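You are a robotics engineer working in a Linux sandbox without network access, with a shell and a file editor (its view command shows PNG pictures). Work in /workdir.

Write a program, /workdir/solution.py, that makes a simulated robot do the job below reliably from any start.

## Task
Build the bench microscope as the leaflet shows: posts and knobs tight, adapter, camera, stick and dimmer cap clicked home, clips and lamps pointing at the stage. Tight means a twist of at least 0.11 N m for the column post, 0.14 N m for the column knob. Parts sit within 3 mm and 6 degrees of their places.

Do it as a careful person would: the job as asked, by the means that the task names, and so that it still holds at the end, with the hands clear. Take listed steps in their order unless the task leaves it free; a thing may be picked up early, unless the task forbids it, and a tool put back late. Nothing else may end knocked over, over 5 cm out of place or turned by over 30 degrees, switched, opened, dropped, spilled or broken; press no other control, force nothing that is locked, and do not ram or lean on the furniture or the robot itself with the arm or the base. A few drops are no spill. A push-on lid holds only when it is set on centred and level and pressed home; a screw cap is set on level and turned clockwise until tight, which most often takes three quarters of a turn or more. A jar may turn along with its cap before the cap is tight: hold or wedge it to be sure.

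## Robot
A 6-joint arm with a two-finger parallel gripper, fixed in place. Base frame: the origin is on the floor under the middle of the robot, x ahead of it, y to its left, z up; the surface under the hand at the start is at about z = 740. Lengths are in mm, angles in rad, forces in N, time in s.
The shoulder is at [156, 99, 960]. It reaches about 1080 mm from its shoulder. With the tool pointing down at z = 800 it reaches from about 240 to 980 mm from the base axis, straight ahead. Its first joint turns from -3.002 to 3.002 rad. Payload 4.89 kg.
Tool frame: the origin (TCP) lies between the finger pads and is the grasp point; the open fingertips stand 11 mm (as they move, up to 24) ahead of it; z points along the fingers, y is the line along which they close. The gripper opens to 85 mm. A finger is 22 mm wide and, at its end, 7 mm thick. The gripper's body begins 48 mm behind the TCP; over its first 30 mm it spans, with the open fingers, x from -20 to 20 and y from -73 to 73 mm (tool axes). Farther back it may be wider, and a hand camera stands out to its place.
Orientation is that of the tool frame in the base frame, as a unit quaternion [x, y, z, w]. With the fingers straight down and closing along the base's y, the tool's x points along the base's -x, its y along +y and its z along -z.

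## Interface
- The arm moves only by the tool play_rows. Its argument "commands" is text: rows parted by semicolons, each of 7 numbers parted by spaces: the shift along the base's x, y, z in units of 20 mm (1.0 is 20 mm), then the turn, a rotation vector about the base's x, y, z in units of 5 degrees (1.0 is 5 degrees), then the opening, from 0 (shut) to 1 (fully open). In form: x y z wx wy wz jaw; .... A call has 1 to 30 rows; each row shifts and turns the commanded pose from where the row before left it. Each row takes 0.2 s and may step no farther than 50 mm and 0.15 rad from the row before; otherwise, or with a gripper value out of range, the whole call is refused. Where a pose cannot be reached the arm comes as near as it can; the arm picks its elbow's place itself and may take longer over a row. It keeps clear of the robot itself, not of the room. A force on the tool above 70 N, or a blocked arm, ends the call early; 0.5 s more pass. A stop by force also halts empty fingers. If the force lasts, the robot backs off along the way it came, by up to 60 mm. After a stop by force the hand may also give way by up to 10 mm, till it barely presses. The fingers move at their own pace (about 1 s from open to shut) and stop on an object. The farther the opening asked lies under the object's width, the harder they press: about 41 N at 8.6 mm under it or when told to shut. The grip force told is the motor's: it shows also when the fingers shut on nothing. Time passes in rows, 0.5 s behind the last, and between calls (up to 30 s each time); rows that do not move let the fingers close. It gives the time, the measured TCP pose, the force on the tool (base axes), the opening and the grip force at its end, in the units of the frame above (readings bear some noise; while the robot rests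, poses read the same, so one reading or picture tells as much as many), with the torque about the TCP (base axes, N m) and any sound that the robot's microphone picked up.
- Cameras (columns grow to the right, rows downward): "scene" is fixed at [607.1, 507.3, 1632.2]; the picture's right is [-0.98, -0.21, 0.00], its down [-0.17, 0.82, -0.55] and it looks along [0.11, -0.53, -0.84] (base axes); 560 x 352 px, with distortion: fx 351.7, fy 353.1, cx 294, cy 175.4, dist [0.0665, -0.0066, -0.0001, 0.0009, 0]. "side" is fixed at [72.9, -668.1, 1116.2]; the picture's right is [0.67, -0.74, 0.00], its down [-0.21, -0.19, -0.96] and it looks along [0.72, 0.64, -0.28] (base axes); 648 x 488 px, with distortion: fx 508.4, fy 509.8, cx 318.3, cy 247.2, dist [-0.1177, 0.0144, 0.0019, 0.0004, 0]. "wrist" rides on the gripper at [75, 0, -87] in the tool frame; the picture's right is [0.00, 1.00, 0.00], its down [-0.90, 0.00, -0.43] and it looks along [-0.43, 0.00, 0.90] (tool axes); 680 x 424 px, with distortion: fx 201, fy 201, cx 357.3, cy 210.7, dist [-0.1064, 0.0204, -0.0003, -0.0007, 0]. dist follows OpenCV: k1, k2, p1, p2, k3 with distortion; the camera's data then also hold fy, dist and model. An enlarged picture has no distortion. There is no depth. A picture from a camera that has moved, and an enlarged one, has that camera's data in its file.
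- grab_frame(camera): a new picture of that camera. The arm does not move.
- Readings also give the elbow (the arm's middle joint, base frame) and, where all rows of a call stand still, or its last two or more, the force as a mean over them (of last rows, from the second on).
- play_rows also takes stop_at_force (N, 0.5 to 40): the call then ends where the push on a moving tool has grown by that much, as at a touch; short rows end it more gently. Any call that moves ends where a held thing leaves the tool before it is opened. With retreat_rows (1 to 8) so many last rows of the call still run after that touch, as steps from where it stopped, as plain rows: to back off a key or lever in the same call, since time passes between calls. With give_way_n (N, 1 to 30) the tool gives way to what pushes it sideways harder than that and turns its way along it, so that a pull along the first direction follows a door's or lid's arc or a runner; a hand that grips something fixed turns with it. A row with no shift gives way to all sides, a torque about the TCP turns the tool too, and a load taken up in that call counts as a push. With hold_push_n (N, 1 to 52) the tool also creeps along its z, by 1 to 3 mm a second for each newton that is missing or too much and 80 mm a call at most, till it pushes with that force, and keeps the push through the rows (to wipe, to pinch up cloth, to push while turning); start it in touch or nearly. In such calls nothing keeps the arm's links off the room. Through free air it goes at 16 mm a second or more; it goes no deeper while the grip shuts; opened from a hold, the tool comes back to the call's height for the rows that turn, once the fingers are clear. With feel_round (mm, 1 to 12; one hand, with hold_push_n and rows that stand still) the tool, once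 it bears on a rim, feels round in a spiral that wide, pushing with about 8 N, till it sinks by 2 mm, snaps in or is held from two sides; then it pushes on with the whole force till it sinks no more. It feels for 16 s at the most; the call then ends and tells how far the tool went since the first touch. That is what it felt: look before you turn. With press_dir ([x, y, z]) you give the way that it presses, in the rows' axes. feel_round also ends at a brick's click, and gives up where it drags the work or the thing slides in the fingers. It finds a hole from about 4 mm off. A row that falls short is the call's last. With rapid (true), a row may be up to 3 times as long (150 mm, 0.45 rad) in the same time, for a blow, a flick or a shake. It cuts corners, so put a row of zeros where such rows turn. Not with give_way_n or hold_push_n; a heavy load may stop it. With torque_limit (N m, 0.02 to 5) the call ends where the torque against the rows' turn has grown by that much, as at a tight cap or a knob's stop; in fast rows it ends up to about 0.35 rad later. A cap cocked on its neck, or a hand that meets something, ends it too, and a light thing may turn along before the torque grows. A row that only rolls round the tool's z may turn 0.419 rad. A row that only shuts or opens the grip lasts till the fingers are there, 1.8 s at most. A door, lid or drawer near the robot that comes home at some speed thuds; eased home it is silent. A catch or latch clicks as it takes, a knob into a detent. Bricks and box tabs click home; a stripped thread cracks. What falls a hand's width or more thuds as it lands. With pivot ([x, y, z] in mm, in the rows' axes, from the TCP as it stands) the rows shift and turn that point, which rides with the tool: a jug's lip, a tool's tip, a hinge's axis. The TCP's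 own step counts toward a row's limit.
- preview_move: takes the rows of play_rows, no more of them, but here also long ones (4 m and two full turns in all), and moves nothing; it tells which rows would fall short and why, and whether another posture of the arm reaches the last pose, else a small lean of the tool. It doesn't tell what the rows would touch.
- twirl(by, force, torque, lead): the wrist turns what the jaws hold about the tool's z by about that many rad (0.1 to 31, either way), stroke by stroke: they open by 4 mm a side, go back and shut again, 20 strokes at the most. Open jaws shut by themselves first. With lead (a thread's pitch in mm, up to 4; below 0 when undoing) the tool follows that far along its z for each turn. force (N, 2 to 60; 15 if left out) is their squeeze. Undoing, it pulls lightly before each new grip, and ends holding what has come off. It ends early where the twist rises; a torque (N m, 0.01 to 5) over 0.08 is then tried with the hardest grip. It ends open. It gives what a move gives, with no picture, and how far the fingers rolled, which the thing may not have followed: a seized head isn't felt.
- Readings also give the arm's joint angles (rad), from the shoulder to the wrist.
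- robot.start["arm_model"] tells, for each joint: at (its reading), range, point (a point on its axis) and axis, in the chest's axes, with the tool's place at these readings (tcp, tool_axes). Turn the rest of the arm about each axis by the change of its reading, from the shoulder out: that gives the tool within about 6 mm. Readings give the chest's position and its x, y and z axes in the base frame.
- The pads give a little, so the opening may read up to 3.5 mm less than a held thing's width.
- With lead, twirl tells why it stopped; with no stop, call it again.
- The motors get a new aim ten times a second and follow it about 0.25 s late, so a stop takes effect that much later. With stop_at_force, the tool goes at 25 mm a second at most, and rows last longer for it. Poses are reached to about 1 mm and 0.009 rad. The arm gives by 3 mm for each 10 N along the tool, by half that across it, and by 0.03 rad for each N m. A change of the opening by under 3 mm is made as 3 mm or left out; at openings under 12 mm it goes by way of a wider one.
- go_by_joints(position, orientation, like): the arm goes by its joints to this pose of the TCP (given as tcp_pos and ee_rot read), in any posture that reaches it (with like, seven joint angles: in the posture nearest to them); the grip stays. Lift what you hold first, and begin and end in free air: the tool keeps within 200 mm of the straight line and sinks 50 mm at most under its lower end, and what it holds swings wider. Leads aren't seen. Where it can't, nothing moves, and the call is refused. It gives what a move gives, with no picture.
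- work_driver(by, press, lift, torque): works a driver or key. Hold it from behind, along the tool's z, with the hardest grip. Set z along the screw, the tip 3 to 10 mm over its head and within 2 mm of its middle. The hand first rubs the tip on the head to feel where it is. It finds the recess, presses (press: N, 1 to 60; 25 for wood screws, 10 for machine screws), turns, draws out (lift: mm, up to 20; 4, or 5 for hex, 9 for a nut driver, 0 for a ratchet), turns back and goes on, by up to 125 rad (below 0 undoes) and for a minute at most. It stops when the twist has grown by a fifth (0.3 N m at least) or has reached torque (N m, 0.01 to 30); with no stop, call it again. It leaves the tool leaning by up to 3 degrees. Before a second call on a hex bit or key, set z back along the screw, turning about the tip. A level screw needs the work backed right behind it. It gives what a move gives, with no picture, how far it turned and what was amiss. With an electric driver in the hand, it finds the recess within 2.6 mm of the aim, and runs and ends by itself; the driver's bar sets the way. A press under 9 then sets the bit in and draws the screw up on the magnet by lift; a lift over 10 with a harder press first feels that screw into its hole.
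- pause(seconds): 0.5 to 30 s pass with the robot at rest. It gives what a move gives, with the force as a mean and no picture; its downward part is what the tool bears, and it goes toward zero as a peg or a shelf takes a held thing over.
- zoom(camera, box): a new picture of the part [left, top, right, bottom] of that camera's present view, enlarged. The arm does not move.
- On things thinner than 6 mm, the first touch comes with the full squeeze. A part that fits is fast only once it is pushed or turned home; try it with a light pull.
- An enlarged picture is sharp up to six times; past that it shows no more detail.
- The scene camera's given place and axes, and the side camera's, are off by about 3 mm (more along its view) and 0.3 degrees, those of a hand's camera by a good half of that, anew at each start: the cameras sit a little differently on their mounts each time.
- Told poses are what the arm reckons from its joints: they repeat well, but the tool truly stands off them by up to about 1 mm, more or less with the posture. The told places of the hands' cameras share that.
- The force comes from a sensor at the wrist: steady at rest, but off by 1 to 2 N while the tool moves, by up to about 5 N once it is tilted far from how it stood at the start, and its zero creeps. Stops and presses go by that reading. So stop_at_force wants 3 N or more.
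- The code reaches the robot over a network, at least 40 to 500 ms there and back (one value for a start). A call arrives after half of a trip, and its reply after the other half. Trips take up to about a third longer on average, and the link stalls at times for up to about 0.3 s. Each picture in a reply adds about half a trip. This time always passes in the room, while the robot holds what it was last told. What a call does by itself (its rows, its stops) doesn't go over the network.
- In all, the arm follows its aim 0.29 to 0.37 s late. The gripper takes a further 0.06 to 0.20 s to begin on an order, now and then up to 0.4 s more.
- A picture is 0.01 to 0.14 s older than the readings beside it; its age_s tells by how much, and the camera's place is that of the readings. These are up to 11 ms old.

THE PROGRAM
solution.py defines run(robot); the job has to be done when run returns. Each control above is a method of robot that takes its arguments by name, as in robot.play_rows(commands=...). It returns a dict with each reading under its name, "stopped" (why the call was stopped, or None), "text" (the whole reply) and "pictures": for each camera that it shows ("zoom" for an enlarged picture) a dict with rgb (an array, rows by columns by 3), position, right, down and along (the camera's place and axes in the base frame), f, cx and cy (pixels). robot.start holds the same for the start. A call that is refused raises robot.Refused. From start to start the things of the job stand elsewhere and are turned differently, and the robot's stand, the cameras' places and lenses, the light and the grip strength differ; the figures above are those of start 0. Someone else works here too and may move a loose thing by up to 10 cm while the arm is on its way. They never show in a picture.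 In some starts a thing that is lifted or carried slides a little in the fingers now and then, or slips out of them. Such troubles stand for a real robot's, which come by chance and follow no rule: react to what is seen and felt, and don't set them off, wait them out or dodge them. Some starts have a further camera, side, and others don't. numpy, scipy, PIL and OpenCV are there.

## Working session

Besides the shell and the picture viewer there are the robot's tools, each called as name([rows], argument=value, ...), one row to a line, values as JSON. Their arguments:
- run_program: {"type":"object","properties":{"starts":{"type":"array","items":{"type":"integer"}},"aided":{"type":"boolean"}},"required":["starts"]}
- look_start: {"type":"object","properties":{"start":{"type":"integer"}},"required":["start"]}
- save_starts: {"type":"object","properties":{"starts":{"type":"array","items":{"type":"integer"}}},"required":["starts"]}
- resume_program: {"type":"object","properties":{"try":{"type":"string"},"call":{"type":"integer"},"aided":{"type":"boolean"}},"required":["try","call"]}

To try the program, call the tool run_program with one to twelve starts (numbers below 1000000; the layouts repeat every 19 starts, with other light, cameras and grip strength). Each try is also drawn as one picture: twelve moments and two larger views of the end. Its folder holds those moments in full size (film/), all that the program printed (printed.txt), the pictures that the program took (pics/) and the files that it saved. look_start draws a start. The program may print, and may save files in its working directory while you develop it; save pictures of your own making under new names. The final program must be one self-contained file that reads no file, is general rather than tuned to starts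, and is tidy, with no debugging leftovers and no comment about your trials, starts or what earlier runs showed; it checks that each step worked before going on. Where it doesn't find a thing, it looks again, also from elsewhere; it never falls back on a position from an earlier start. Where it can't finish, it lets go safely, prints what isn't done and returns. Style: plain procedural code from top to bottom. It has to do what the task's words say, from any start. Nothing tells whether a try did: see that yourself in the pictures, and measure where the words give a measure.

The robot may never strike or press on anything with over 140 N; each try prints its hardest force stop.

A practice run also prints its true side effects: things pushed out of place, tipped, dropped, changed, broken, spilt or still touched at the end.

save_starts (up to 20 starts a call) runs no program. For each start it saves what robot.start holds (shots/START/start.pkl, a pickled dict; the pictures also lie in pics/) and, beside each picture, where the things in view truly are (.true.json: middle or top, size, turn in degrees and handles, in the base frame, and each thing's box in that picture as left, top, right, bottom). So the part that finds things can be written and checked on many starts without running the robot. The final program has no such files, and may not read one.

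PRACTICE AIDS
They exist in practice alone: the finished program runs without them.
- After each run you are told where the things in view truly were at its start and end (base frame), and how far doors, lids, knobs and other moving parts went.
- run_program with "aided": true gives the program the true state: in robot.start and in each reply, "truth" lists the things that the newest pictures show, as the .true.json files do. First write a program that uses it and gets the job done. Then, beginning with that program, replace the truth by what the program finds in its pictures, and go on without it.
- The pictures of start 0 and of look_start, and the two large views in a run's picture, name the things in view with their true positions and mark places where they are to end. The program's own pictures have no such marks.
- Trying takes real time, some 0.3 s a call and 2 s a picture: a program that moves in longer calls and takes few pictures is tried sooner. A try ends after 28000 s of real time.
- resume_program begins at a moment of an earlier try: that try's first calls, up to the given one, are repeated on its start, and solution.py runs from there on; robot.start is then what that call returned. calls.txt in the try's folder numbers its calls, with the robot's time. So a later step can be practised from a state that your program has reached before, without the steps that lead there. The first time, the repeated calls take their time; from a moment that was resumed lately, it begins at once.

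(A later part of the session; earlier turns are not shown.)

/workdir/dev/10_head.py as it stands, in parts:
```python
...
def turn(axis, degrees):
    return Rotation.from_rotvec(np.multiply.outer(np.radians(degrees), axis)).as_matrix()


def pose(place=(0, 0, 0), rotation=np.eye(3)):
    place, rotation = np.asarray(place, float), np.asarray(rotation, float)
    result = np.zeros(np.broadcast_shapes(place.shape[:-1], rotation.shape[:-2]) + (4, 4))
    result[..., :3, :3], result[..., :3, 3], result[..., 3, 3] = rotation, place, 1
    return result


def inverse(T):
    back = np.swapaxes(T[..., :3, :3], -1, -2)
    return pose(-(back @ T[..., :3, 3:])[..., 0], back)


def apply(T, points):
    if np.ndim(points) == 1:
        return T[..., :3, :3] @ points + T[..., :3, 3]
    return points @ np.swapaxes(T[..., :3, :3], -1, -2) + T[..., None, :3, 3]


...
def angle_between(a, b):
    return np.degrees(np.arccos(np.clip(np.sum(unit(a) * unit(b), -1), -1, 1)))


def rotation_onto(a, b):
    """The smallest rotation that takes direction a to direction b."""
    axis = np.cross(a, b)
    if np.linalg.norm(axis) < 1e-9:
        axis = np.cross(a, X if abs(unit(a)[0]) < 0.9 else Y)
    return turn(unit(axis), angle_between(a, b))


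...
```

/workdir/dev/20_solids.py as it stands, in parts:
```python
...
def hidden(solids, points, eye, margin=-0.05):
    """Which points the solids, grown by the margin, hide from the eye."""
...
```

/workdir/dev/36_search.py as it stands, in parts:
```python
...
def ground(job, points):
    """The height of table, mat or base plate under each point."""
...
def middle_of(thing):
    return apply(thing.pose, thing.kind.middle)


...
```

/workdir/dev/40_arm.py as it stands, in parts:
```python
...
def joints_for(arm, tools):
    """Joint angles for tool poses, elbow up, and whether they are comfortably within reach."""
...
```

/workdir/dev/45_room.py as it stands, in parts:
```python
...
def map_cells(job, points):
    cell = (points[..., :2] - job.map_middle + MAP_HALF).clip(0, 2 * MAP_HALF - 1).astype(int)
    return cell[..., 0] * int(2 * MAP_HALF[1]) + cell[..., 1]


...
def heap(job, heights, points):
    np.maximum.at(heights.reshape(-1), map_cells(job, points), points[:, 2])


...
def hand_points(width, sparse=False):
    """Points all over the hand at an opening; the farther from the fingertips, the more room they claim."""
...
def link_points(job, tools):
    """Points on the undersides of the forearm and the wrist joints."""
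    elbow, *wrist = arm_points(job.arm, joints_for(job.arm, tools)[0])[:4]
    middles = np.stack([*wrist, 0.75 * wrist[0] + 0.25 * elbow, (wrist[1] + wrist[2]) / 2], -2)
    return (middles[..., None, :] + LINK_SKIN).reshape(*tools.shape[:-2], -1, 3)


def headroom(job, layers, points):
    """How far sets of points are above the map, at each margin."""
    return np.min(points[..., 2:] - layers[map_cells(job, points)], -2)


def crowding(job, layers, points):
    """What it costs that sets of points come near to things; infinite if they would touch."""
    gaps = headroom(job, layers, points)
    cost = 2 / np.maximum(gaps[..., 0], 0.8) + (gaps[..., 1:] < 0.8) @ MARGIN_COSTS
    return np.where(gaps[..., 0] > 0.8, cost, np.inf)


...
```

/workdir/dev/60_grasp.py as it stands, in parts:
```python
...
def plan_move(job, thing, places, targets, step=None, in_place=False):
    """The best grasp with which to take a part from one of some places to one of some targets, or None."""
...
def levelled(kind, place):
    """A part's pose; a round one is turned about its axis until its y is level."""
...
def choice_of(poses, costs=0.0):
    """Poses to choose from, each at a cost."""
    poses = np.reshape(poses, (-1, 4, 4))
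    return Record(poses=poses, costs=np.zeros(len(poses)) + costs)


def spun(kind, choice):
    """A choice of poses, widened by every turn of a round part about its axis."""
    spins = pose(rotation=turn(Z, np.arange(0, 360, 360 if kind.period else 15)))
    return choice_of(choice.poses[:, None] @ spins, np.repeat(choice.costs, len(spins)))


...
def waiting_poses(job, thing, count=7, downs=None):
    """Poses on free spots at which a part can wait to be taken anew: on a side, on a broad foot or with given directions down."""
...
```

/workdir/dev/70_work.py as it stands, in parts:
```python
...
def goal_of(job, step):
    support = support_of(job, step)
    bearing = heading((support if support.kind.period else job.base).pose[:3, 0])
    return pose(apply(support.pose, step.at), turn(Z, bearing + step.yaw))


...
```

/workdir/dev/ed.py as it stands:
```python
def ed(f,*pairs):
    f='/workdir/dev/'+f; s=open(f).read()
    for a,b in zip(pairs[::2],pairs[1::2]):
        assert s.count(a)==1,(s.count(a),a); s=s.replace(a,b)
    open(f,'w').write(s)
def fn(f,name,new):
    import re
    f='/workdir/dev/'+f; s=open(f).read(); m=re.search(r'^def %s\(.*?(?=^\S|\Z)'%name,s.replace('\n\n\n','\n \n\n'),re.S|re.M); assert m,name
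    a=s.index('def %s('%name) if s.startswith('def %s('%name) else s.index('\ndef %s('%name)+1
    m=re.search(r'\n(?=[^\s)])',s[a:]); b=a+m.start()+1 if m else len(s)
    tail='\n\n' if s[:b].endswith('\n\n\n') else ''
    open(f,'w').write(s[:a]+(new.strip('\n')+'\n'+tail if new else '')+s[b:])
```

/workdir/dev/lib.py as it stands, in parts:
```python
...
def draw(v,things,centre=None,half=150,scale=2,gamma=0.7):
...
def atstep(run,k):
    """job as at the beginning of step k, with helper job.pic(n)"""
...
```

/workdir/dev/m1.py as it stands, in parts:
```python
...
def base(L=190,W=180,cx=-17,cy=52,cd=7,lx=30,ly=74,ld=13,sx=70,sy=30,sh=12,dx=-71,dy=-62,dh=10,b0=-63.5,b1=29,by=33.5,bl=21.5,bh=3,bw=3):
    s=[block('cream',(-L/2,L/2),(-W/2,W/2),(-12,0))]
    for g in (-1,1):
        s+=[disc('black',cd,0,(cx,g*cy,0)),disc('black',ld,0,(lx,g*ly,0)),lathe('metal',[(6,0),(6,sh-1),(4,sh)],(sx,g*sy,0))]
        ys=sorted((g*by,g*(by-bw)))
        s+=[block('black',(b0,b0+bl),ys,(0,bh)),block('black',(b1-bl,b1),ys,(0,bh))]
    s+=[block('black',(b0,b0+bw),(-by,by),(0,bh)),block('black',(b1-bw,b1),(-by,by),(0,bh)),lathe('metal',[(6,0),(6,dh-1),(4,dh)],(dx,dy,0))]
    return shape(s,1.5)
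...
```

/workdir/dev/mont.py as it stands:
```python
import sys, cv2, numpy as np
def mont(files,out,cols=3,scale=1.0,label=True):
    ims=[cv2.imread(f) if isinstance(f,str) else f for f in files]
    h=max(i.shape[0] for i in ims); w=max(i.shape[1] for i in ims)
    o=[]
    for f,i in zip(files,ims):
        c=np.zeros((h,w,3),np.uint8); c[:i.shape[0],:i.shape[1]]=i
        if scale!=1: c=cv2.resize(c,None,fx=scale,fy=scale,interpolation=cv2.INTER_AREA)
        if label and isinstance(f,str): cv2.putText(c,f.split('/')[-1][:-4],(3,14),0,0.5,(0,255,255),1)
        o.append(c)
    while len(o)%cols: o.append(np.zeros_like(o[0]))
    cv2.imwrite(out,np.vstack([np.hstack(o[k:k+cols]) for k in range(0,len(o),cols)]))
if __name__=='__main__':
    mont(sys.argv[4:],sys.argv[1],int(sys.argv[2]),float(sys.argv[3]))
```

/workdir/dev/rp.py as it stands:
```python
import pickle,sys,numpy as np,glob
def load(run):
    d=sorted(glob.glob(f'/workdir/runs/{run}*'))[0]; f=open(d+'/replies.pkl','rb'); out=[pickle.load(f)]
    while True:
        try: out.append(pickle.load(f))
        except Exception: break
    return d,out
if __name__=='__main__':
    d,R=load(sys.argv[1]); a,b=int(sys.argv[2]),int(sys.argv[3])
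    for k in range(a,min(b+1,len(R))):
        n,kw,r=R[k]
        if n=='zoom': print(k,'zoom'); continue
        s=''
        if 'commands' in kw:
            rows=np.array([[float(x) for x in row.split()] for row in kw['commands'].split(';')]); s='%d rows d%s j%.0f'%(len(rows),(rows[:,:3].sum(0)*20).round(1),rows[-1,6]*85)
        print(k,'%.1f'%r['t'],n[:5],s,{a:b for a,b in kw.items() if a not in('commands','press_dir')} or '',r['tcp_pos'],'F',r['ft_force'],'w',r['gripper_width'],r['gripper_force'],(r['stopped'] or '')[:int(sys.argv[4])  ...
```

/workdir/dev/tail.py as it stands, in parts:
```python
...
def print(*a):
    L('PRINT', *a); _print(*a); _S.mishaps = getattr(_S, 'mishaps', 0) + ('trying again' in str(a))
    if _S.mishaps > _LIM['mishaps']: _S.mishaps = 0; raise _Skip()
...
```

View /tmp/a.png

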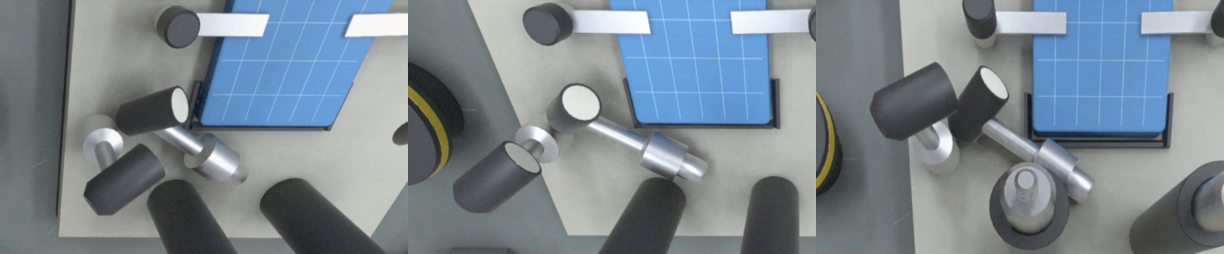

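```bash
cd /workdir/dev; export OMP_NUM_THREADS=1 OPENBLAS_NUM_THREADS=1; python rp.py 021_start67 582 597 | cut -c1-170; cat > e.py <<'EOF'
from lib import *
job=atstep('021_start67',8)
ims=[draw(job.pic(n),[],None,scale=0.6) for n in (185,186,187)]
cv2.imwrite('/tmp/a.png',np.hstack(ims)); print(job.base.pose[:3,3])
EOF
python e.py
```

```text
582 1178.2 play_ 17 rows d[  0.1   0.  -76. ] j0 {'stop_at_force': 4.5} [751.6, -150.4, 832.5] F [0.6, 0.3, -1.4] w 17.7 42.6 
583 1179.5 play_ 2 rows d[-0.2 -0.  -7.5] j0 {'stop_at_force': 4.5} [751.6, -150.2, 825.5] F [0.8, 0.4, -1.1] w 17.7 42.8 
584 zoom
585 zoom
586 1181.3 play_ 2 rows d[-0.6  0.1 -8.3] j0 {'stop_at_force': 4.5} [750.6, -150.2, 816.7] F [0.5, 1.0, -1.2] w 17.7 43.6 
587 1182.5 play_ 2 rows d[ 0.3  0.1 -6.5] j0 {'stop_at_force': 4.5} [750.8, -150.2, 810.5] F [-0.3, 0.1, -0.7] w 17.7 43.0 
588 1184.7 play_ 7 rows d[ 0.  0. -8.] j0 {'stop_at_force': 4.5} [750.5, -150.2, 802.9] F [0.2, 0.4, -1.1] w 17.7 42.6 
589 1185.8 play_ 1 rows d[ 0.  0. -2.] j0 {'stop_at_force': 4.5} [750.7, -150.1, 800.7] F [0.2, 0.0, -0.8] w 17.7 42.8 
590 1187.6 play_ 5 rows d[ 0.  0. -5.] j0 {'stop_at_force': 4.5} [751.0, -150.2, 795.9] F [-0.2, 0.9, -0.8] w 17.7 42.7 
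591 1188.8 play_ 1 rows d[0. 0. 0.] j28  [750.9, -150.1, 795.7] F [-0.3, 0.5, -0.8] w 28.3 0.0 
592 1190.0 play_ 2 rows d[ 0.  0. 12.] j28  [750.8, -150.0, 807.3] F [0.3, 1.1, -1.0] w 28.3 0.0 
593 1191.9 play_ 5 rows d[ 0.   0.  83.1] j28  [751.0, -150.0, 890.5] F [-0.2, 0.5, -1.4] w 28.3 0.0 
594 1195.5 play_ 14 rows d[-9.9  7.1 15. ] j85  [740.8, -143.3, 906.0] F [1.7, 1.2, 0.9] w 85.1 0.1 
595 zoom
596 1198.2 play_ 8 rows d[129.6  11.2 -10.9] j85  [870.3, -131.6, 894.5] F [-0.1, -0.5, -0.7] w 85.1 0.0 
597 zoom
[719.89143642 -71.28348521 766.20640937]
```

View /tmp/a.png

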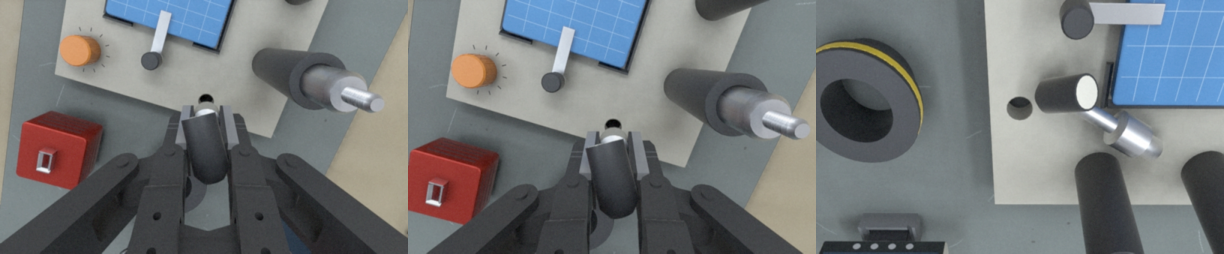

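```bash
cd /workdir/dev; export OMP_NUM_THREADS=1 OPENBLAS_NUM_THREADS=1; cat > e.py <<'EOF'
from ed import *
fn('60_grasp.py','fit_hand','''
def fit_hand(job, layers, kind, place, grasp, width, twirls=False):
    """The cost and the opening at which the hand can come down round a part, or leave it without catching it; else None."""
    tools, above, fits = place @ grasp @ pose(rotation=turn(Z, np.arange(0, 360, 30 if twirls else 360))), apply(inverse(place), 1e6 * Z), []
    if not joints_for(job.arm, tools[0])[1] or headroom(job, layers, link_points(job, tools[0]))[-1] < 0:
        return None
    for gap, penalty in ((5, 0), (3, 0.7), (9, 0.5), (18, 1))[:1 if twirls else 4]:
        opening = min(round(width + 2 * gap), 85)
        cost = crowding(job, layers, apply(tools, np.vstack([hand_points(opening), hand_points(round(width))]))).max()
        if cost < np.inf and not hidden(kind.solids, apply(grasp, hand_points(opening)), above, 1).any():
            grazes = hidden(kind.solids, apply(grasp, hand_points(opening)), above, min(gap - 1, 4)).any()
            fits.append((cost + penalty + 3 * grazes, opening))
            if not grazes:
                break
    return min(fits, default=None)
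''')
EOF
python e.py; cat > t6.py <<'EOF'
"""python t6.py RUN k... : share of fallen poses near the goal for which no move can be planned"""
from lib import *
def desc(job,r): return r and 'c%.1f w%d l%d o%d/%d t%.0f/%.0f'%(r.cost, r.hold.grip.width, r.hold.lean, r.opening, r.release, angle_between((r.place @ r.grasp)[:3, 2], -Z), angle_between((r.target @ r.grasp)[:3, 2], -Z))
def fallen(job,th,rng,centre,spread_):
    kind=th.kind; h=job.floor.copy(); heap(job,h,np.vstack([apply(t.pose,t.kind.points) for t in job.things if t is not th])); h=cv2.dilate(h,np.ones((2,2))).ravel()
    downs=[d for d in kind.rests[1:]]+([-Z] if np.ptp(kind.corners[kind.corners[:, 2] < 0.1, :2], axis=0).min() > 0.9 * kind.weight[2] else [])
    if kind.name=='stage clip': downs=downs[:2]*3+downs[2:4]
    if kind.name=='column knob': downs=downs[1:]
    if kind.name=='camera': downs=downs[:2]+[-Z]
    for _ in range(3000):
        R=turn(Z,rng.uniform(0,360))@rotation_onto(downs[rng.integers(len(downs))],-Z); p=centre+rng.normal(size=3)*spread_*(1,1,0)
        T=pose(p-R@kind.middle,R); P=apply(T,kind.points); under=h[map_cells(job,P)]; T[2,3]+=np.max(under-P[:,2]); P=apply(T,kind.points)
        touch=P[P[:,2]-under<1.5][:,:2]; w=apply(T,kind.weight)[:2]
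        if P[:,2].min()-ground(job,w[None]*1.0 if 0 else np.r_[w,0][None])[0]<9 and len(touch)>2:
            hull=cv2.convexHull(touch.astype(np.float32))
            if cv2.pointPolygonTest(hull,(float(w[0]),float(w[1])),True)>-3: return T
def anyplan(job,th):
    here=choice_of(levelled(th.kind,th.pose))
    return plan_move(job, th, here, spun(th.kind, waiting_poses(job, th, 2, [-th.pose[2, :3]]))) or plan_move(job, th, here, spun(th.kind, waiting_poses(job, th, 2)))
def cases(run,k,n=24):
    job=atstep(run,k); used=[s.part for s in job.steps if s.done]; th=[t for t in job.things if t.kind is job.step.kind and t not in used][0]; rng=np.random.default_rng(k)
    for i in range(n):
        th.pose=fallen(job,th,rng,goal_of(job,job.step)[:3,3],45); yield job,th
if __name__=='__main__':
  for k in map(int,sys.argv[2:]):
    t0=time.time(); bad=[]; costs=[]
    for job,th in cases(sys.argv[1],k):
        p=anyplan(job,th)
        if p is None: bad.append('(%d %d)'%tuple((middle_of(th)-job.base.pose[:3,3])[:2]))
        else: costs.append(p.cost)
    print(k,th.kind.name,'none %d/24'%len(bad),'median cost %.0f'%np.median(costs),'%.0fs'%(time.time()-t0),' '.join(bad),flush=True)
EOF
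(timeout 570 python t6.py 021_start59 0 3 5 7 9 11 12 > /tmp/a.txt 2>&1 & timeout 570 python t6.py 021_start59 1 10 13 14 15 16 17 18 > /tmp/b.txt 2>&1; wait); cat /tmp/a.txt /tmp/b.txt | cut -c1-220
```

```text
0 dimmer cap none 0/24 median cost 5 105s 
3 stage clip none 1/24 median cost 8 23s (34 99)
5 column post none 0/24 median cost 6 14s 
7 spacer tube none 0/24 median cost 5 39s 
9 side lamp none 1/24 median cost 7 13s (13 127)
11 column knob none 4/24 median cost 5 40s (58 -66) (60 -63) (1 -39) (58 -66)
12 column knob none 1/24 median cost 6 31s (16 32)
1 stage plate none 0/24 median cost 5 8s 
10 lens arm none 0/24 median cost 3 4s 
13 ring light none 0/24 median cost 5 39s 
14 zoom lens none 0/24 median cost 5 33s 
15 adapter none 0/24 median cost 6 40s 
16 camera none 0/24 median cost 4 8s 
numpy/_core/fromnumeric.py:3860: RuntimeWarning: Mean of empty slice.
  return _methods._mean(a, axis=axis, dtype=dtype,
numpy/_core/_methods.py:144: RuntimeWarning: invalid value encountered in scalar divide
  ret = ret.dtype.type(ret / rcount)
17 monitor none 24/24 median cost nan 1s (-74 69) (-53 96) (22 171) (122 128) (18 133) (156 105) (97 174) (148 11) (157 35) (91 202) (42 163) (122 133) (81 138) (148 59) (36 193) (101 223) (-79 87) (148 37) (121 133) (97
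18 stick none 6/24 median cost 8 9s (6 -49) (-37 -48) (-38 -53) (10 -59) (6 -70) (16 31)
```

```bash
cd /workdir/dev; ls; wc -l [0-9]*.py; cat limits.txt; cat build.sh
```

```text
10_head.py
20_solids.py
30_parts.py
35_vision.py
36_search.py
40_arm.py
45_room.py
50_move.py
55_look.py
60_grasp.py
70_work.py
bak
build.sh
cal.pkl
cal0.pkl
cs.pkl
cs.py
cs2.py
cu.py
dimfit.py
dims.py
e.py
e0.py
e1.py
ed.py
exp.py
geo.py
gt.py
lg.sh
lib.py
limits.txt
m1.py
m2.py
m3.py
m4.py
mont.py
old_solids.py
ortho.py
prof.py
pv.py
resume.txt
rp.py
sinks.py
sm.sh
t1.py
t2.py
t3.py
t4.py
t5.py
t6.py
tail.py
tri.py
x0.py
x1.py
    89 10_head.py
   136 20_solids.py
   199 30_parts.py
   249 35_vision.py
   140 36_search.py
    49 40_arm.py
   118 45_room.py
   138 50_move.py
   248 55_look.py
   228 60_grasp.py
   390 70_work.py
  1984 total
9000 8
#!/bin/bash
cd /workdir/dev; cat [0-9][0-9]_*.py > /workdir/solution.py
[ "$1" = dev ] && cat tail.py >> /workdir/solution.py
[ -n "$2" ] && cat $2 >> /workdir/solution.py
python -m py_compile /workdir/solution.py && rm -rf /workdir/__pycache__; wc -l /workdir/solution.py
```

```bash
cd /workdir/dev; cat 10_head.py 20_solids.py 30_parts.py
```

```text
"""Builds the bench microscope of the leaflet.

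Every part is described as a set of convex solids. The same description serves to find the
part in the wrist camera's pictures and to plan grasps that touch nothing else.
Lengths are in mm, forces in N. Poses are 4x4 matrices in the robot's base frame.
"""
import functools
import math

import cv2
import numpy as np
from scipy.spatial import ConvexHull
from scipy.spatial.transform import Rotation

X, Y, Z = np.eye(3)
DOWN = np.diag([-1.0, 1.0, -1.0])


class Record:
    """A bundle of named values."""

    def __init__(self, **values):
        vars(self).update(values)


# ---------------------------------------------------------------- geometry

def vec(*values):
    return np.array(values, float)


def unit(v):
    return v / np.maximum(np.linalg.norm(v, axis=-1, keepdims=True), 1e-12)


def turn(axis, degrees):
    return Rotation.from_rotvec(np.multiply.outer(np.radians(degrees), axis)).as_matrix()


def pose(place=(0, 0, 0), rotation=np.eye(3)):
    place, rotation = np.asarray(place, float), np.asarray(rotation, float)
    result = np.zeros(np.broadcast_shapes(place.shape[:-1], rotation.shape[:-2]) + (4, 4))
    result[..., :3, :3], result[..., :3, 3], result[..., 3, 3] = rotation, place, 1
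    return result


def inverse(T):
    back = np.swapaxes(T[..., :3, :3], -1, -2)
    return pose(-(back @ T[..., :3, 3:])[..., 0], back)


def apply(T, points):
    if np.ndim(points) == 1:
        return T[..., :3, :3] @ points + T[..., :3, 3]
    return points @ np.swapaxes(T[..., :3, :3], -1, -2) + T[..., None, :3, 3]


def shifted(T, offset):
    return pose(T[..., :3, 3] + offset, T[..., :3, :3])


def angle_between(a, b):
    return np.degrees(np.arccos(np.clip(np.sum(unit(a) * unit(b), -1), -1, 1)))


def rotation_onto(a, b):
    """The smallest rotation that takes direction a to direction b."""
    axis = np.cross(a, b)
    if np.linalg.norm(axis) < 1e-9:
        axis = np.cross(a, X if abs(unit(a)[0]) < 0.9 else Y)
    return turn(unit(axis), angle_between(a, b))


def heading(v):
    return np.degrees(np.arctan2(v[..., 1], v[..., 0]))


def wrapped(degrees, period=360):
    return (degrees + period / 2) % period - period / 2


def directions(count):
    """Directions spread evenly over the sphere."""
    k = np.arange(count) + 0.5
    z = 1 - 2 * k / count
    around = k * math.pi * (3 - math.sqrt(5))
    return np.stack([np.sqrt(1 - z * z) * np.cos(around), np.sqrt(1 - z * z) * np.sin(around), z], 1)


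# ---------------------------------------------------------------- solids

def solid(stuff, corners):
    """A convex body of one colour."""
    hull = ConvexHull(corners)
    planes = hull.equations[np.unique(hull.equations.round(5), axis=0, return_index=True)[1]]
    return Record(stuff=stuff, hull=hull, planes=planes, corners=corners[hull.vertices], **bounds(corners))


def bounds(corners):
    middle = (corners.min(0) + corners.max(0)) / 2
    return dict(middle=middle, radius=np.linalg.norm(corners - middle, axis=1).max())


def lathe(stuff, profile, at=(0, 0, 0), lean=np.eye(3), sides=36):
    """A body of revolution; the profile lists (diameter, height)."""
    a = np.arange(sides) * 2 * math.pi / sides
    rings = [np.stack([d / 2 * np.cos(a), d / 2 * np.sin(a), np.full(sides, z)], 1) for d, z in profile]
    return solid(stuff, np.vstack(rings) @ lean.T + at)


def rod(stuff, diameter, low, high, at=(0, 0, 0)):
    return lathe(stuff, [(diameter, low), (diameter, high)], at)


def disc(stuff, diameter, at, lean=np.eye(3)):
    """A hole or mark on a face, seen as a flat patch."""
    return lathe(stuff, [(diameter, -0.12), (diameter, 0.12)], at, lean)


def block(stuff, xs, ys, zs, rounding=0.0):
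    """A box, its upright edges rounded."""
    arc = np.radians(np.linspace(0, 90, 5))
    plan = [(x + sx * rounding * (math.cos(t) - 1), y + sy * rounding * (math.sin(t) - 1))
            for x, sx in zip(sorted(xs), (-1, 1)) for y, sy in zip(sorted(ys), (-1, 1)) for t in arc]
    return solid(stuff, np.unique([(x, y, z) for x, y in plan for z in zs], axis=0).astype(float))


def depth_outside(solids, points):
    """For each point roughly its distance from the solids, negative inside."""
    depth = np.full(points.shape[:-1], np.inf)
    for s in solids:
        depth = np.minimum(depth, (points @ s.planes[:, :3].T + s.planes[:, 3]).max(-1))
    return depth


def hidden(solids, points, eye, margin=-0.05):
    """Which points the solids, grown by the margin, hide from the eye."""
    result = np.zeros(len(points), bool)
    rays = eye - points
    way = unit(rays)
    for s in solids:
        to_middle = s.middle - points
        near = np.sum(to_middle ** 2, 1) - np.sum(to_middle * way, 1) ** 2 < (s.radius + abs(margin)) ** 2
        near &= ~result
        if near.any():
            gap = points[near] @ s.planes[:, :3].T + s.planes[:, 3] - margin
            speed = rays[near] @ s.planes[:, :3].T
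            t = -gap / np.where(np.abs(speed) < 1e-9, 1e-9, speed)
            enter = np.where(speed <= -1e-9, t, 0).max(1)
            leave = np.where(speed > -1e-9, t, 1).min(1)
            result[near] = np.maximum(enter, 0) < np.minimum(leave, 1)
    return result


def edge_samples(body, spacing, random):
    """Rows of: a point on an edge, the edge's direction and the normals of its two faces."""
    hull = body.hull
    face, k = np.nonzero(hull.neighbors > np.arange(len(hull.neighbors))[:, None])
    left, right = hull.equations[face, :3], hull.equations[hull.neighbors[face, k], :3]
    a, b = hull.points[hull.simplices[face, (k + 1) % 3]], hull.points[hull.simplices[face, (k + 2) % 3]]
    counts = (np.linalg.norm(b - a, axis=1) / spacing + random.random(len(a))).astype(int)
    counts[np.sum(left * right, 1) > 0.99999] = 0
    t = np.concatenate([(np.arange(n) + 0.5) / max(n, 1) for n in counts])[:, None]
    rows = np.repeat(np.hstack([a, b - a, left, right]), counts, 0)
    return np.hstack([rows[:, :3] + t * rows[:, 3:6], unit(rows[:, 3:6]), rows[:, 6:]])


def skin_samples(body, spacing, random):
    """Rows of: a point on the surface, its normal and the index of its colour."""
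    triangles = body.hull.points[body.hull.simplices]
    areas = np.linalg.norm(np.cross(triangles[:, 1] - triangles[:, 0], triangles[:, 2] - triangles[:, 0]), axis=1) / 2
    faces = random.choice(len(areas), int(areas.sum() / spacing ** 2) + 2, p=areas / areas.sum())
    points = np.einsum('nk,nkc->nc', random.dirichlet(np.ones(3), len(faces)), triangles[faces])
    return np.column_stack([points, body.hull.equations[faces, :3], np.full(len(faces), STUFFS.index(body.stuff))])


def shape(solids):
    """Samples the edges and the skin of a set of solids."""
    corners = np.vstack([s.corners for s in solids])
    spacing = math.sqrt(bounds(corners)['radius']) / 6
    random = np.random.default_rng(0)
    edges, skin = [], []
    for body in solids:
        others = [s for s in solids if s is not body]
        alike = [s for s in others if s.stuff == body.stuff]
        rows = edge_samples(body, spacing, random)
        point, left, right = rows[:, :3], rows[:, 6:9], rows[:, 9:]
        seam = np.minimum(depth_outside(alike, point + 0.3 * left - 0.15 * right),
                          depth_outside(alike, point + 0.3 * right - 0.15 * left)) < 0
        edges.append(rows[(depth_outside(others, point) > -0.05) & ~seam])
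        rows = skin_samples(body, 2.2 * spacing, random)
        skin.append(rows[depth_outside(others, rows[:, :3]) > 0.01])
    edges, skin = np.vstack(edges), np.vstack(skin)
    return Record(solids=solids, edges=edges, skin=skin, crease=np.sum(edges[:, 6:9] * edges[:, 9:], 1) < 0.5,
                  points=np.vstack([edges[:, :3], skin[:, :3]]), corners=corners[ConvexHull(corners).vertices],
                  **bounds(corners))


def spread(index, count):
    return index[np.linspace(0, len(index) - 1, count).astype(int)] if len(index) else index


def outline(kind, eye, limit):
    """The edge samples that show from the eye, which is given in the part's frame."""
    rays = eye - kind.edges[:, :3]
    left, right = np.sum(rays * kind.edges[:, 6:9], 1) > 0, np.sum(rays * kind.edges[:, 9:], 1) > 0
    return unhidden(kind, kind.edges[(left != right) | (kind.crease & left)], eye, limit)


def frontality(kind, eye):
    """For each skin sample, the cosine of the angle at which the eye sees it."""
    return np.sum(unit(eye - kind.skin[:, :3]) * kind.skin[:, 3:6], 1)


def facing(kind, eye, limit, least=0.4):
    """The skin samples that show from the eye."""
    return unhidden(kind, kind.skin[frontality(kind, eye) > least], eye, limit)


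def unhidden(kind, samples, eye, limit):
    samples = spread(samples, min(len(samples), 2 * limit))
    samples = samples[~hidden(kind.solids, samples[:, :3], eye)]
    return spread(samples, min(len(samples), limit))


# ---------------------------------------------------------------- the parts

# Colours as multiples of the mat's colour: a pixel may be any of a stuff's tints, lit within its range.
COLOURS = {
    'mat': ([(1, 1, 1)], 0.5, 1.3),
    'table': ([(1.18, 1, 0.83)], 0.7, 1.7),
    'black': ([(1.03, 1, 1.06), (1.1, 1, 0.94)], 0.05, 0.78),
    'metal': ([(1.08, 1, 1.03), (1.14, 1, 0.9), (1, 1, 1)], 0.5, 2.6),
    'grey': ([(1.04, 1, 1.045)], 0.55, 1.55),
    'cream': ([(1.1, 1, 0.94)], 0.7, 2.1),
    'orange': ([(1.82, 1, 0.49)], 0.5, 1.5),
    'red': ([(3.9, 1, 0.88), (3, 1, 0.88)], 0.17, 0.8),
    'green': ([(0.52, 1, 0.64)], 0.55, 1.7),
    'gold': ([(1.27, 1, 0.4), (1.45, 1, 0.5)], 0.5, 1.9),
    'blue': ([(0.53, 1, 1.93)], 0.28, 1.2),
    'sky': ([(0.63, 1, 1.48)], 0.7, 1.55),
    'screen': ([(0.8, 1, 1.28), (1.03, 1, 1.04)], 0.2, 0.6),
    'any': ([], 0, 0),
}
STUFFS = list(COLOURS)

TABLE_GUESS, BASE_OVER_MAT, BASE_OVER_TABLE = 740, 18, 26
STAGE, SHAFT = vec(-18, 0, 0), vec(-71.4, -62.1, 0)
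STUDS = [vec(68, side * 30, 0) for side in (-1, 1)]
CLIP_HOLES = [vec(-18, side * 52, 0) for side in (-1, 1)]
LAMP_HOLES = [vec(30, side * 74, 0) for side in (-1, 1)]
ARM_RING, ARM_SLOT = vec(-86, 0, 0), vec(-24.6, 59.1, 20)


def barrel(diameter, low, high):
    """Where a round part can be pinched, from any side."""
    return Record(width=diameter, axes=turn(Z, np.arange(0, 360, 15)) @ Y, rolls=Z, risk=0,
                  touch=np.outer(np.arange(low + 0.5, high), Z))


def flats(axis, width, corner, *sides, risk=0):
    """Where a part can be pinched along one axis: on a rectangle halfway between its faces, or on a line that it may roll about."""
    touch = np.array([corner], float)
    for side in map(np.array, sides):
        count = math.ceil(np.linalg.norm(side) / len(sides))
        touch = (touch[:, None] + np.outer((np.arange(count) + 0.5) / count, side)).reshape(-1, 3)
    return Record(width=width, axes=np.array([axis, -axis]), touch=touch, rolls=unit(side) * (len(sides) == 1), risk=risk)


def ends(length, across, risk=3):
    """Where a round part can be pinched from end to end; across is the diameter of the smaller face."""
    return flats(Z, length, (-0.35 * across, -0.35 * across, length / 2), 0.7 * across * X, 0.7 * across * Y, risk=risk)


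def kind_of(solids, key, period=360, grips=(), weight=None, rests=(), count=1, perch=0, reversible=False, holder=None):
    """A kind of thing, upright along its z.

    key is the index of its most telling solid and period the turn about z after which it looks
    the same (0 if it is round). weight is its centre of mass; rests are the directions, besides
    its -z, that may point down when it lies about. perch is the height of a stand that it may be on,
    and holder the peg or socket that may be left on the mat where it has stood.
    """
    kind = shape(solids)
    kind.key, kind.period, kind.grips = solids[key], period, grips
    kind.weight = kind.middle if weight is None else vec(*weight)
    kind.rests = unit(np.array([-Z, *rests], float))
    kind.count, kind.perches, kind.reversible = count, sorted({0, perch}), reversible
    kind.holder, kind.sights, kind.pinches = holder and shape([holder]), {}, {}
    return kind


def base_plate():
    solids = [block('cream', (-94, 94), (-89, 89), (-12, 0)), lathe('metal', [(6, 0), (6, 9), (4, 10)], SHAFT)]
    solids += [lathe('metal', [(6, 0), (6, 10.5), (3, 12)], at) for at in STUDS]
    solids += [disc('black', 6.5, at) for at in CLIP_HOLES] + [disc('black', 12.5, at) for at in LAMP_HOLES]
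    for end, way in ((-64, 1), (28.2, -1)):
        solids.append(block('black', (end, end + 3.5 * way), (-34.1, 34.1), (0, 2)))
        solids += [block('black', (end, end + 22 * way), (30.7 * side, 34.1 * side), (0, 2)) for side in (-1, 1)]
    return kind_of(solids, 0, perch=14)


def lens_arm():
    solids = [block('cream', (-62.5, -16), (-16, 16), (0, 20)), block('cream', (-17, 17), (-46, 46), (0, 20)),
              rod('cream', 58, 0, 20, ARM_RING), block('cream', (-32, -16), (15, 75.7), (0, 20)),
              block('black', (-31.6, -17.6), (43.1, 75.1), (20, 34)),
              block('any', (-29, -20.2), (45.7, 72.5), (33.9, 34.1)), disc('any', 44.6, ARM_RING + 20 * Z)]
    solids += [disc('any', 16.8, (0, side * 30, 20)) for side in (-1, 1)]
    return kind_of(solids, 0, 360, [flats(Y, 32, (-58, 0, 0), 24 * X, 20 * Z), flats(X, 34, (0, -46, 0), 28 * Y, 20 * Z)],
                   (-29, 9, 10))


def side_lamp():
    lean = turn(Y, 110)
    solids = [lathe('black', [(10, -11.5), (16, -7.5), (16, 17)], 62 * Z, lean), rod('metal', 8, 28, 62),
              lathe('metal', [(18, 11), (18, 27.4), (8, 29.5)]), lathe('metal', [(10, 0), (12, 2), (12, 11)]),
              disc('any', 13, 62 * Z + 17 * lean[:, 2], lean)]
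    grips = [flats(Y, 16, 62 * Z - 7.5 * lean[:, 2], 24 * lean[:, 2], risk=3), barrel(18, 11, 27), barrel(8, 31, 52),
             flats(Z, 72, (-6, -2, 36), 4 * X, 4 * Y, risk=3)]
    return kind_of(solids, 0, 360, grips, (1, 0, 34), [Y, -Y], count=2, perch=3)


def stage_clip():
    solids = [lathe('black', [(13, 19.2), (13, 30), (11, 31)]), block('metal', (-4, 35.5), (-4, 4), (18.4, 19.2)),
              rod('metal', 10, 10, 18.4), lathe('metal', [(4, 0), (6, 1), (6, 10)])]
    rests = [(0.07, 1, 0), (0.07, -1, 0), (0.48, 0, -0.88), (0.37, 0, 0.93), Z, (-1, 0, -0.18),
             (0.06, 0.9, 0.4), (0.06, -0.9, 0.4), (0.2, 0.9, -0.35), (0.2, -0.9, -0.35)]
    grips = [barrel(13, 19.2, 30), barrel(10, 10, 18), barrel(6, 1, 10),
             ends(31, 5.5, 0), flats(Z, 0.8, (8, -4, 18.8), 27 * X, 8 * Y, risk=5)]
    return kind_of(solids, 0, 360, grips, (3, 0, 19), rests, count=2, perch=4)


def small_monitor():
    solids = [block('cream', (-5.7, 6), (-40, 40), (21.3, 77.3), 1), block('screen', (-6, -5), (-39, 39), (22.3, 76.8)),
              block('any', (-4, 4), (-13, 13), (0, 21.3))]
    solids += [disc('metal', 4.5, (-6, y, 27.8), turn(Y, 90)) for y in (-17, -5.7, 5.7, 17)]
    return kind_of(solids, 1, 360, [flats(X, 12, (0, -40, 21.3), 80 * Y, 56 * Z)], (0, 0, 48), [X, -X],
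                   holder=block('grey', (-7, 7), (-16, 16), (0, 14)))


def cleaning_kit():
    """Caps, brush, bottles, blower and box, as they stand on the table beside the mat."""
    near, far = 402, 474
    return kind_of([rod('any', 25, 0, 23, (-130, near + 1, 0)), rod('any', 28, 0, 14, (-66, near, 0)),
                    lathe('any', [(22, 0), (25, 88), (16, 99)], (0, near, 0)),
                    lathe('any', [(38, 0), (38, 70), (16, 102)], (-140, far, 0)),
                    lathe('any', [(26, 0), (44, 32), (50, 52), (44, 72), (5, 121)], (-66, far - 2, 0)),
                    lathe('any', [(32, 0), (32, 68), (26, 83)], (10, far, 0)),
                    block('any', (56, 97), (far - 13, far + 13), (0, 58))], 0)


def rack(width, length, bore, holes):
    return kind_of([block('grey', (-width / 2, width / 2), (-length / 2, length / 2), (0, 14))]
                   + [disc('black', bore, (0, y, 14)) for y in holes], 0)


def catalogue():
    kinds = {
        'mat': kind_of([block('mat', (-155, 155), (-350, 350), (-0.5, 0), 12)], 0, 180),
        'cleaning kit': cleaning_kit(),
        'base': base_plate(),
        'lens arm': lens_arm(),
        'stage plate': kind_of([block('sky', (-42, 42), (-30, 30), (0, 7.4), 3)], 0, 180,
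                               [flats(Y, 60, (-39, 0, 0), 78 * X, 7.4 * Z)], perch=8, reversible=True),
        'camera': kind_of([block('red', (-25, 25), (-25, 25), (8.2, 35.2), 3.5), rod('any', 34, 0, 8.2),
                           block('any', (-4.85, 4.85), (-8.6, 8.6), (35.2, 41.7))], 0, 180,
                          [flats(Y, 50, (-21, 0, 8.2), 42 * X, 27 * Z), flats(X, 50, (0, -21, 8.2), 42 * Y, 27 * Z)],
                          rests=[X, Y, (0.3, 0, 0.95), (0, 0.37, 0.93), (0.75, 0, -0.66), (0, 0.75, -0.66),
                                 (0.35, 0, -0.94), (0, 0.35, -0.94)]),
        'monitor': small_monitor(),
        'ring light': kind_of([rod('black', 58, 20, 32), rod('black', 44, 0, 20), rod('gold', 58.2, 23.7, 28.7),
                               disc('any', 33.2, 32 * Z), disc('any', 33.2, 0 * Z)], 0, 0,
                              [barrel(58, 20, 32), barrel(44, 0, 20), ends(32, 44)], (0, 0, 20), [Z, X, (0.94, 0, -0.33), (0.22, 0, -0.98)]),
        'zoom lens': kind_of([lathe('black', [(42, 46.4), (42, 74.3), (39, 75.8)]), lathe('black', [(28, 0), (32, 2), (32, 46.4)]),
                              lathe('black', [(23, 75.8), (23, 83), (20.4, 84.3)]), disc('any', 16, 84.3 * Z)], 0, 0,
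                             [barrel(42, 47, 74), barrel(32, 2, 46)], (0, 0, 45), [(0.99, 0, -0.12), Z]),
        'spacer tube': kind_of([rod('black', 26, 0, 74), disc('any', 17, 74 * Z), disc('any', 17, 0 * Z)], 0, 0,
                               [barrel(26, 0, 74), ends(74, 26)], rests=[X], count=2, reversible=True, holder=rod('grey', 16, 0, 10)),
        'adapter': kind_of([rod('gold', 34.2, 0, 15), lathe('gold', [(23, 15), (23, 20.8), (20, 22.3)]),
                            disc('any', 16, 22.3 * Z), disc('any', 23.6, 0 * Z)], 0, 0,
                           [barrel(34, 0, 15), barrel(23, 15, 21), ends(22.3, 20)], rests=[X, Z]),
        'dimmer cap': kind_of([lathe('orange', [(22, 0), (22, 15.3), (20, 16.3)]), disc('any', 6.6, 0 * Z)], 0, 0,
                              [barrel(22, 0, 15), ends(16.3, 20)], rests=[X, Z]),
        'column knob': kind_of([lathe('blue', [(28, 12), (28, 22.2), (25, 23.7)]), rod('blue', 20, 0, 12),
                                disc('any', 7, 0 * Z)], 0, 0, [barrel(28, 12, 22), barrel(20, 0, 12), ends(23.7, 20)], (0, 0, 14),
                               [X, Z, (0.95, 0, -0.31)], count=2),
        'stick': kind_of([block('green', (-4, 4), (-8.5, 8.5), (10, 36), 2.5), block('metal', (-2.25, 2.25), (-6, 6), (0, 10))],
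                         0, 180, [flats(X, 8, (0, -6, 15), 12 * Y, 21 * Z), flats(Y, 17, (-2, 0, 15), 4 * X, 21 * Z), ends(36, 6)],
                         rests=[X, Y], holder=block('grey', (-4.5, 4.5), (-8.5, 8.5), (0, 8))),
        'lamp rack': rack(30, 100, 12.5, (-30, 30)),
        'clip rack': rack(30, 80, 6.5, (-20, 25)),
        'side lamp': side_lamp(),
        'column post': kind_of([lathe('metal', [(16, 0), (16, 91.5), (13, 93)]), lathe('metal', [(6, 93), (6, 103.5), (3, 105)])],
                               0, 0, [barrel(16, 0, 91)], (0, 0, 47), [X], count=2, holder=rod('grey', 6, 0, 12)),
        'stage clip': stage_clip(),
        'peg': kind_of([rod('grey', 16, 0, 10)], 0, 0, count=2),
        'stand': kind_of([block('grey', (-32, 32), (-22, 22), (0, 8))], 0, 180),
    }
    for name, kind in kinds.items():
        kind.name = name
    return kinds


@functools.lru_cache(64)
def gripper(width):
    """The hand at an opening, in the tool's frame: pads, fingers, links, body and camera."""
    inner, tip = width / 2, fingertip(width)
    solids = []
    for side in (-1, 1):
        pad = [(x, side * y, z) for x, z in ((11, tip - 37.5), (11, tip - 3), (8, tip)) for y in (inner, inner + 7.3)]
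        back = [(8, side * y, z) for y, z in ((inner + 7, tip - 38), (inner + 14, tip - 38), (inner + 14, tip - 11),
                                              (inner + 10, tip - 6.5), (inner + 7, tip - 6.5))]
        link = [(x, side * y, z) for x, y, z in ((14, inner + 1, tip - 42), (12, inner + 15, tip - 37), (9, inner + 32, tip - 49),
                                                 (17, 55 + 0.22 * width, -70), (19.5, 45, -92), (19.5, 7, -75))]
        solids += [solid('black', np.array(part + [(-x, y, z) for x, y, z in part])) for part in (pad, back, link)]
    palm = [(sx * x, sy * y, z) for x, y, z in ((12, 18, -47), (19, 38, -72), (20, 42, -100)) for sx in (-1, 1) for sy in (-1, 1)]
    return solids + [solid('black', np.array(palm, float)), lathe('black', [(80, -96), (90, -200)], sides=8),
                     block('black', (-56, -30), (-16, 16), (-124, -83)), block('black', (37, 96), (-16, 16), (-127, -83))]


def fingertip(width):
    """How far the fingertips stand ahead of the tool's origin."""
    return math.sqrt(57.5 ** 2 - (width / 2 - 5.7) ** 2) - 33
```

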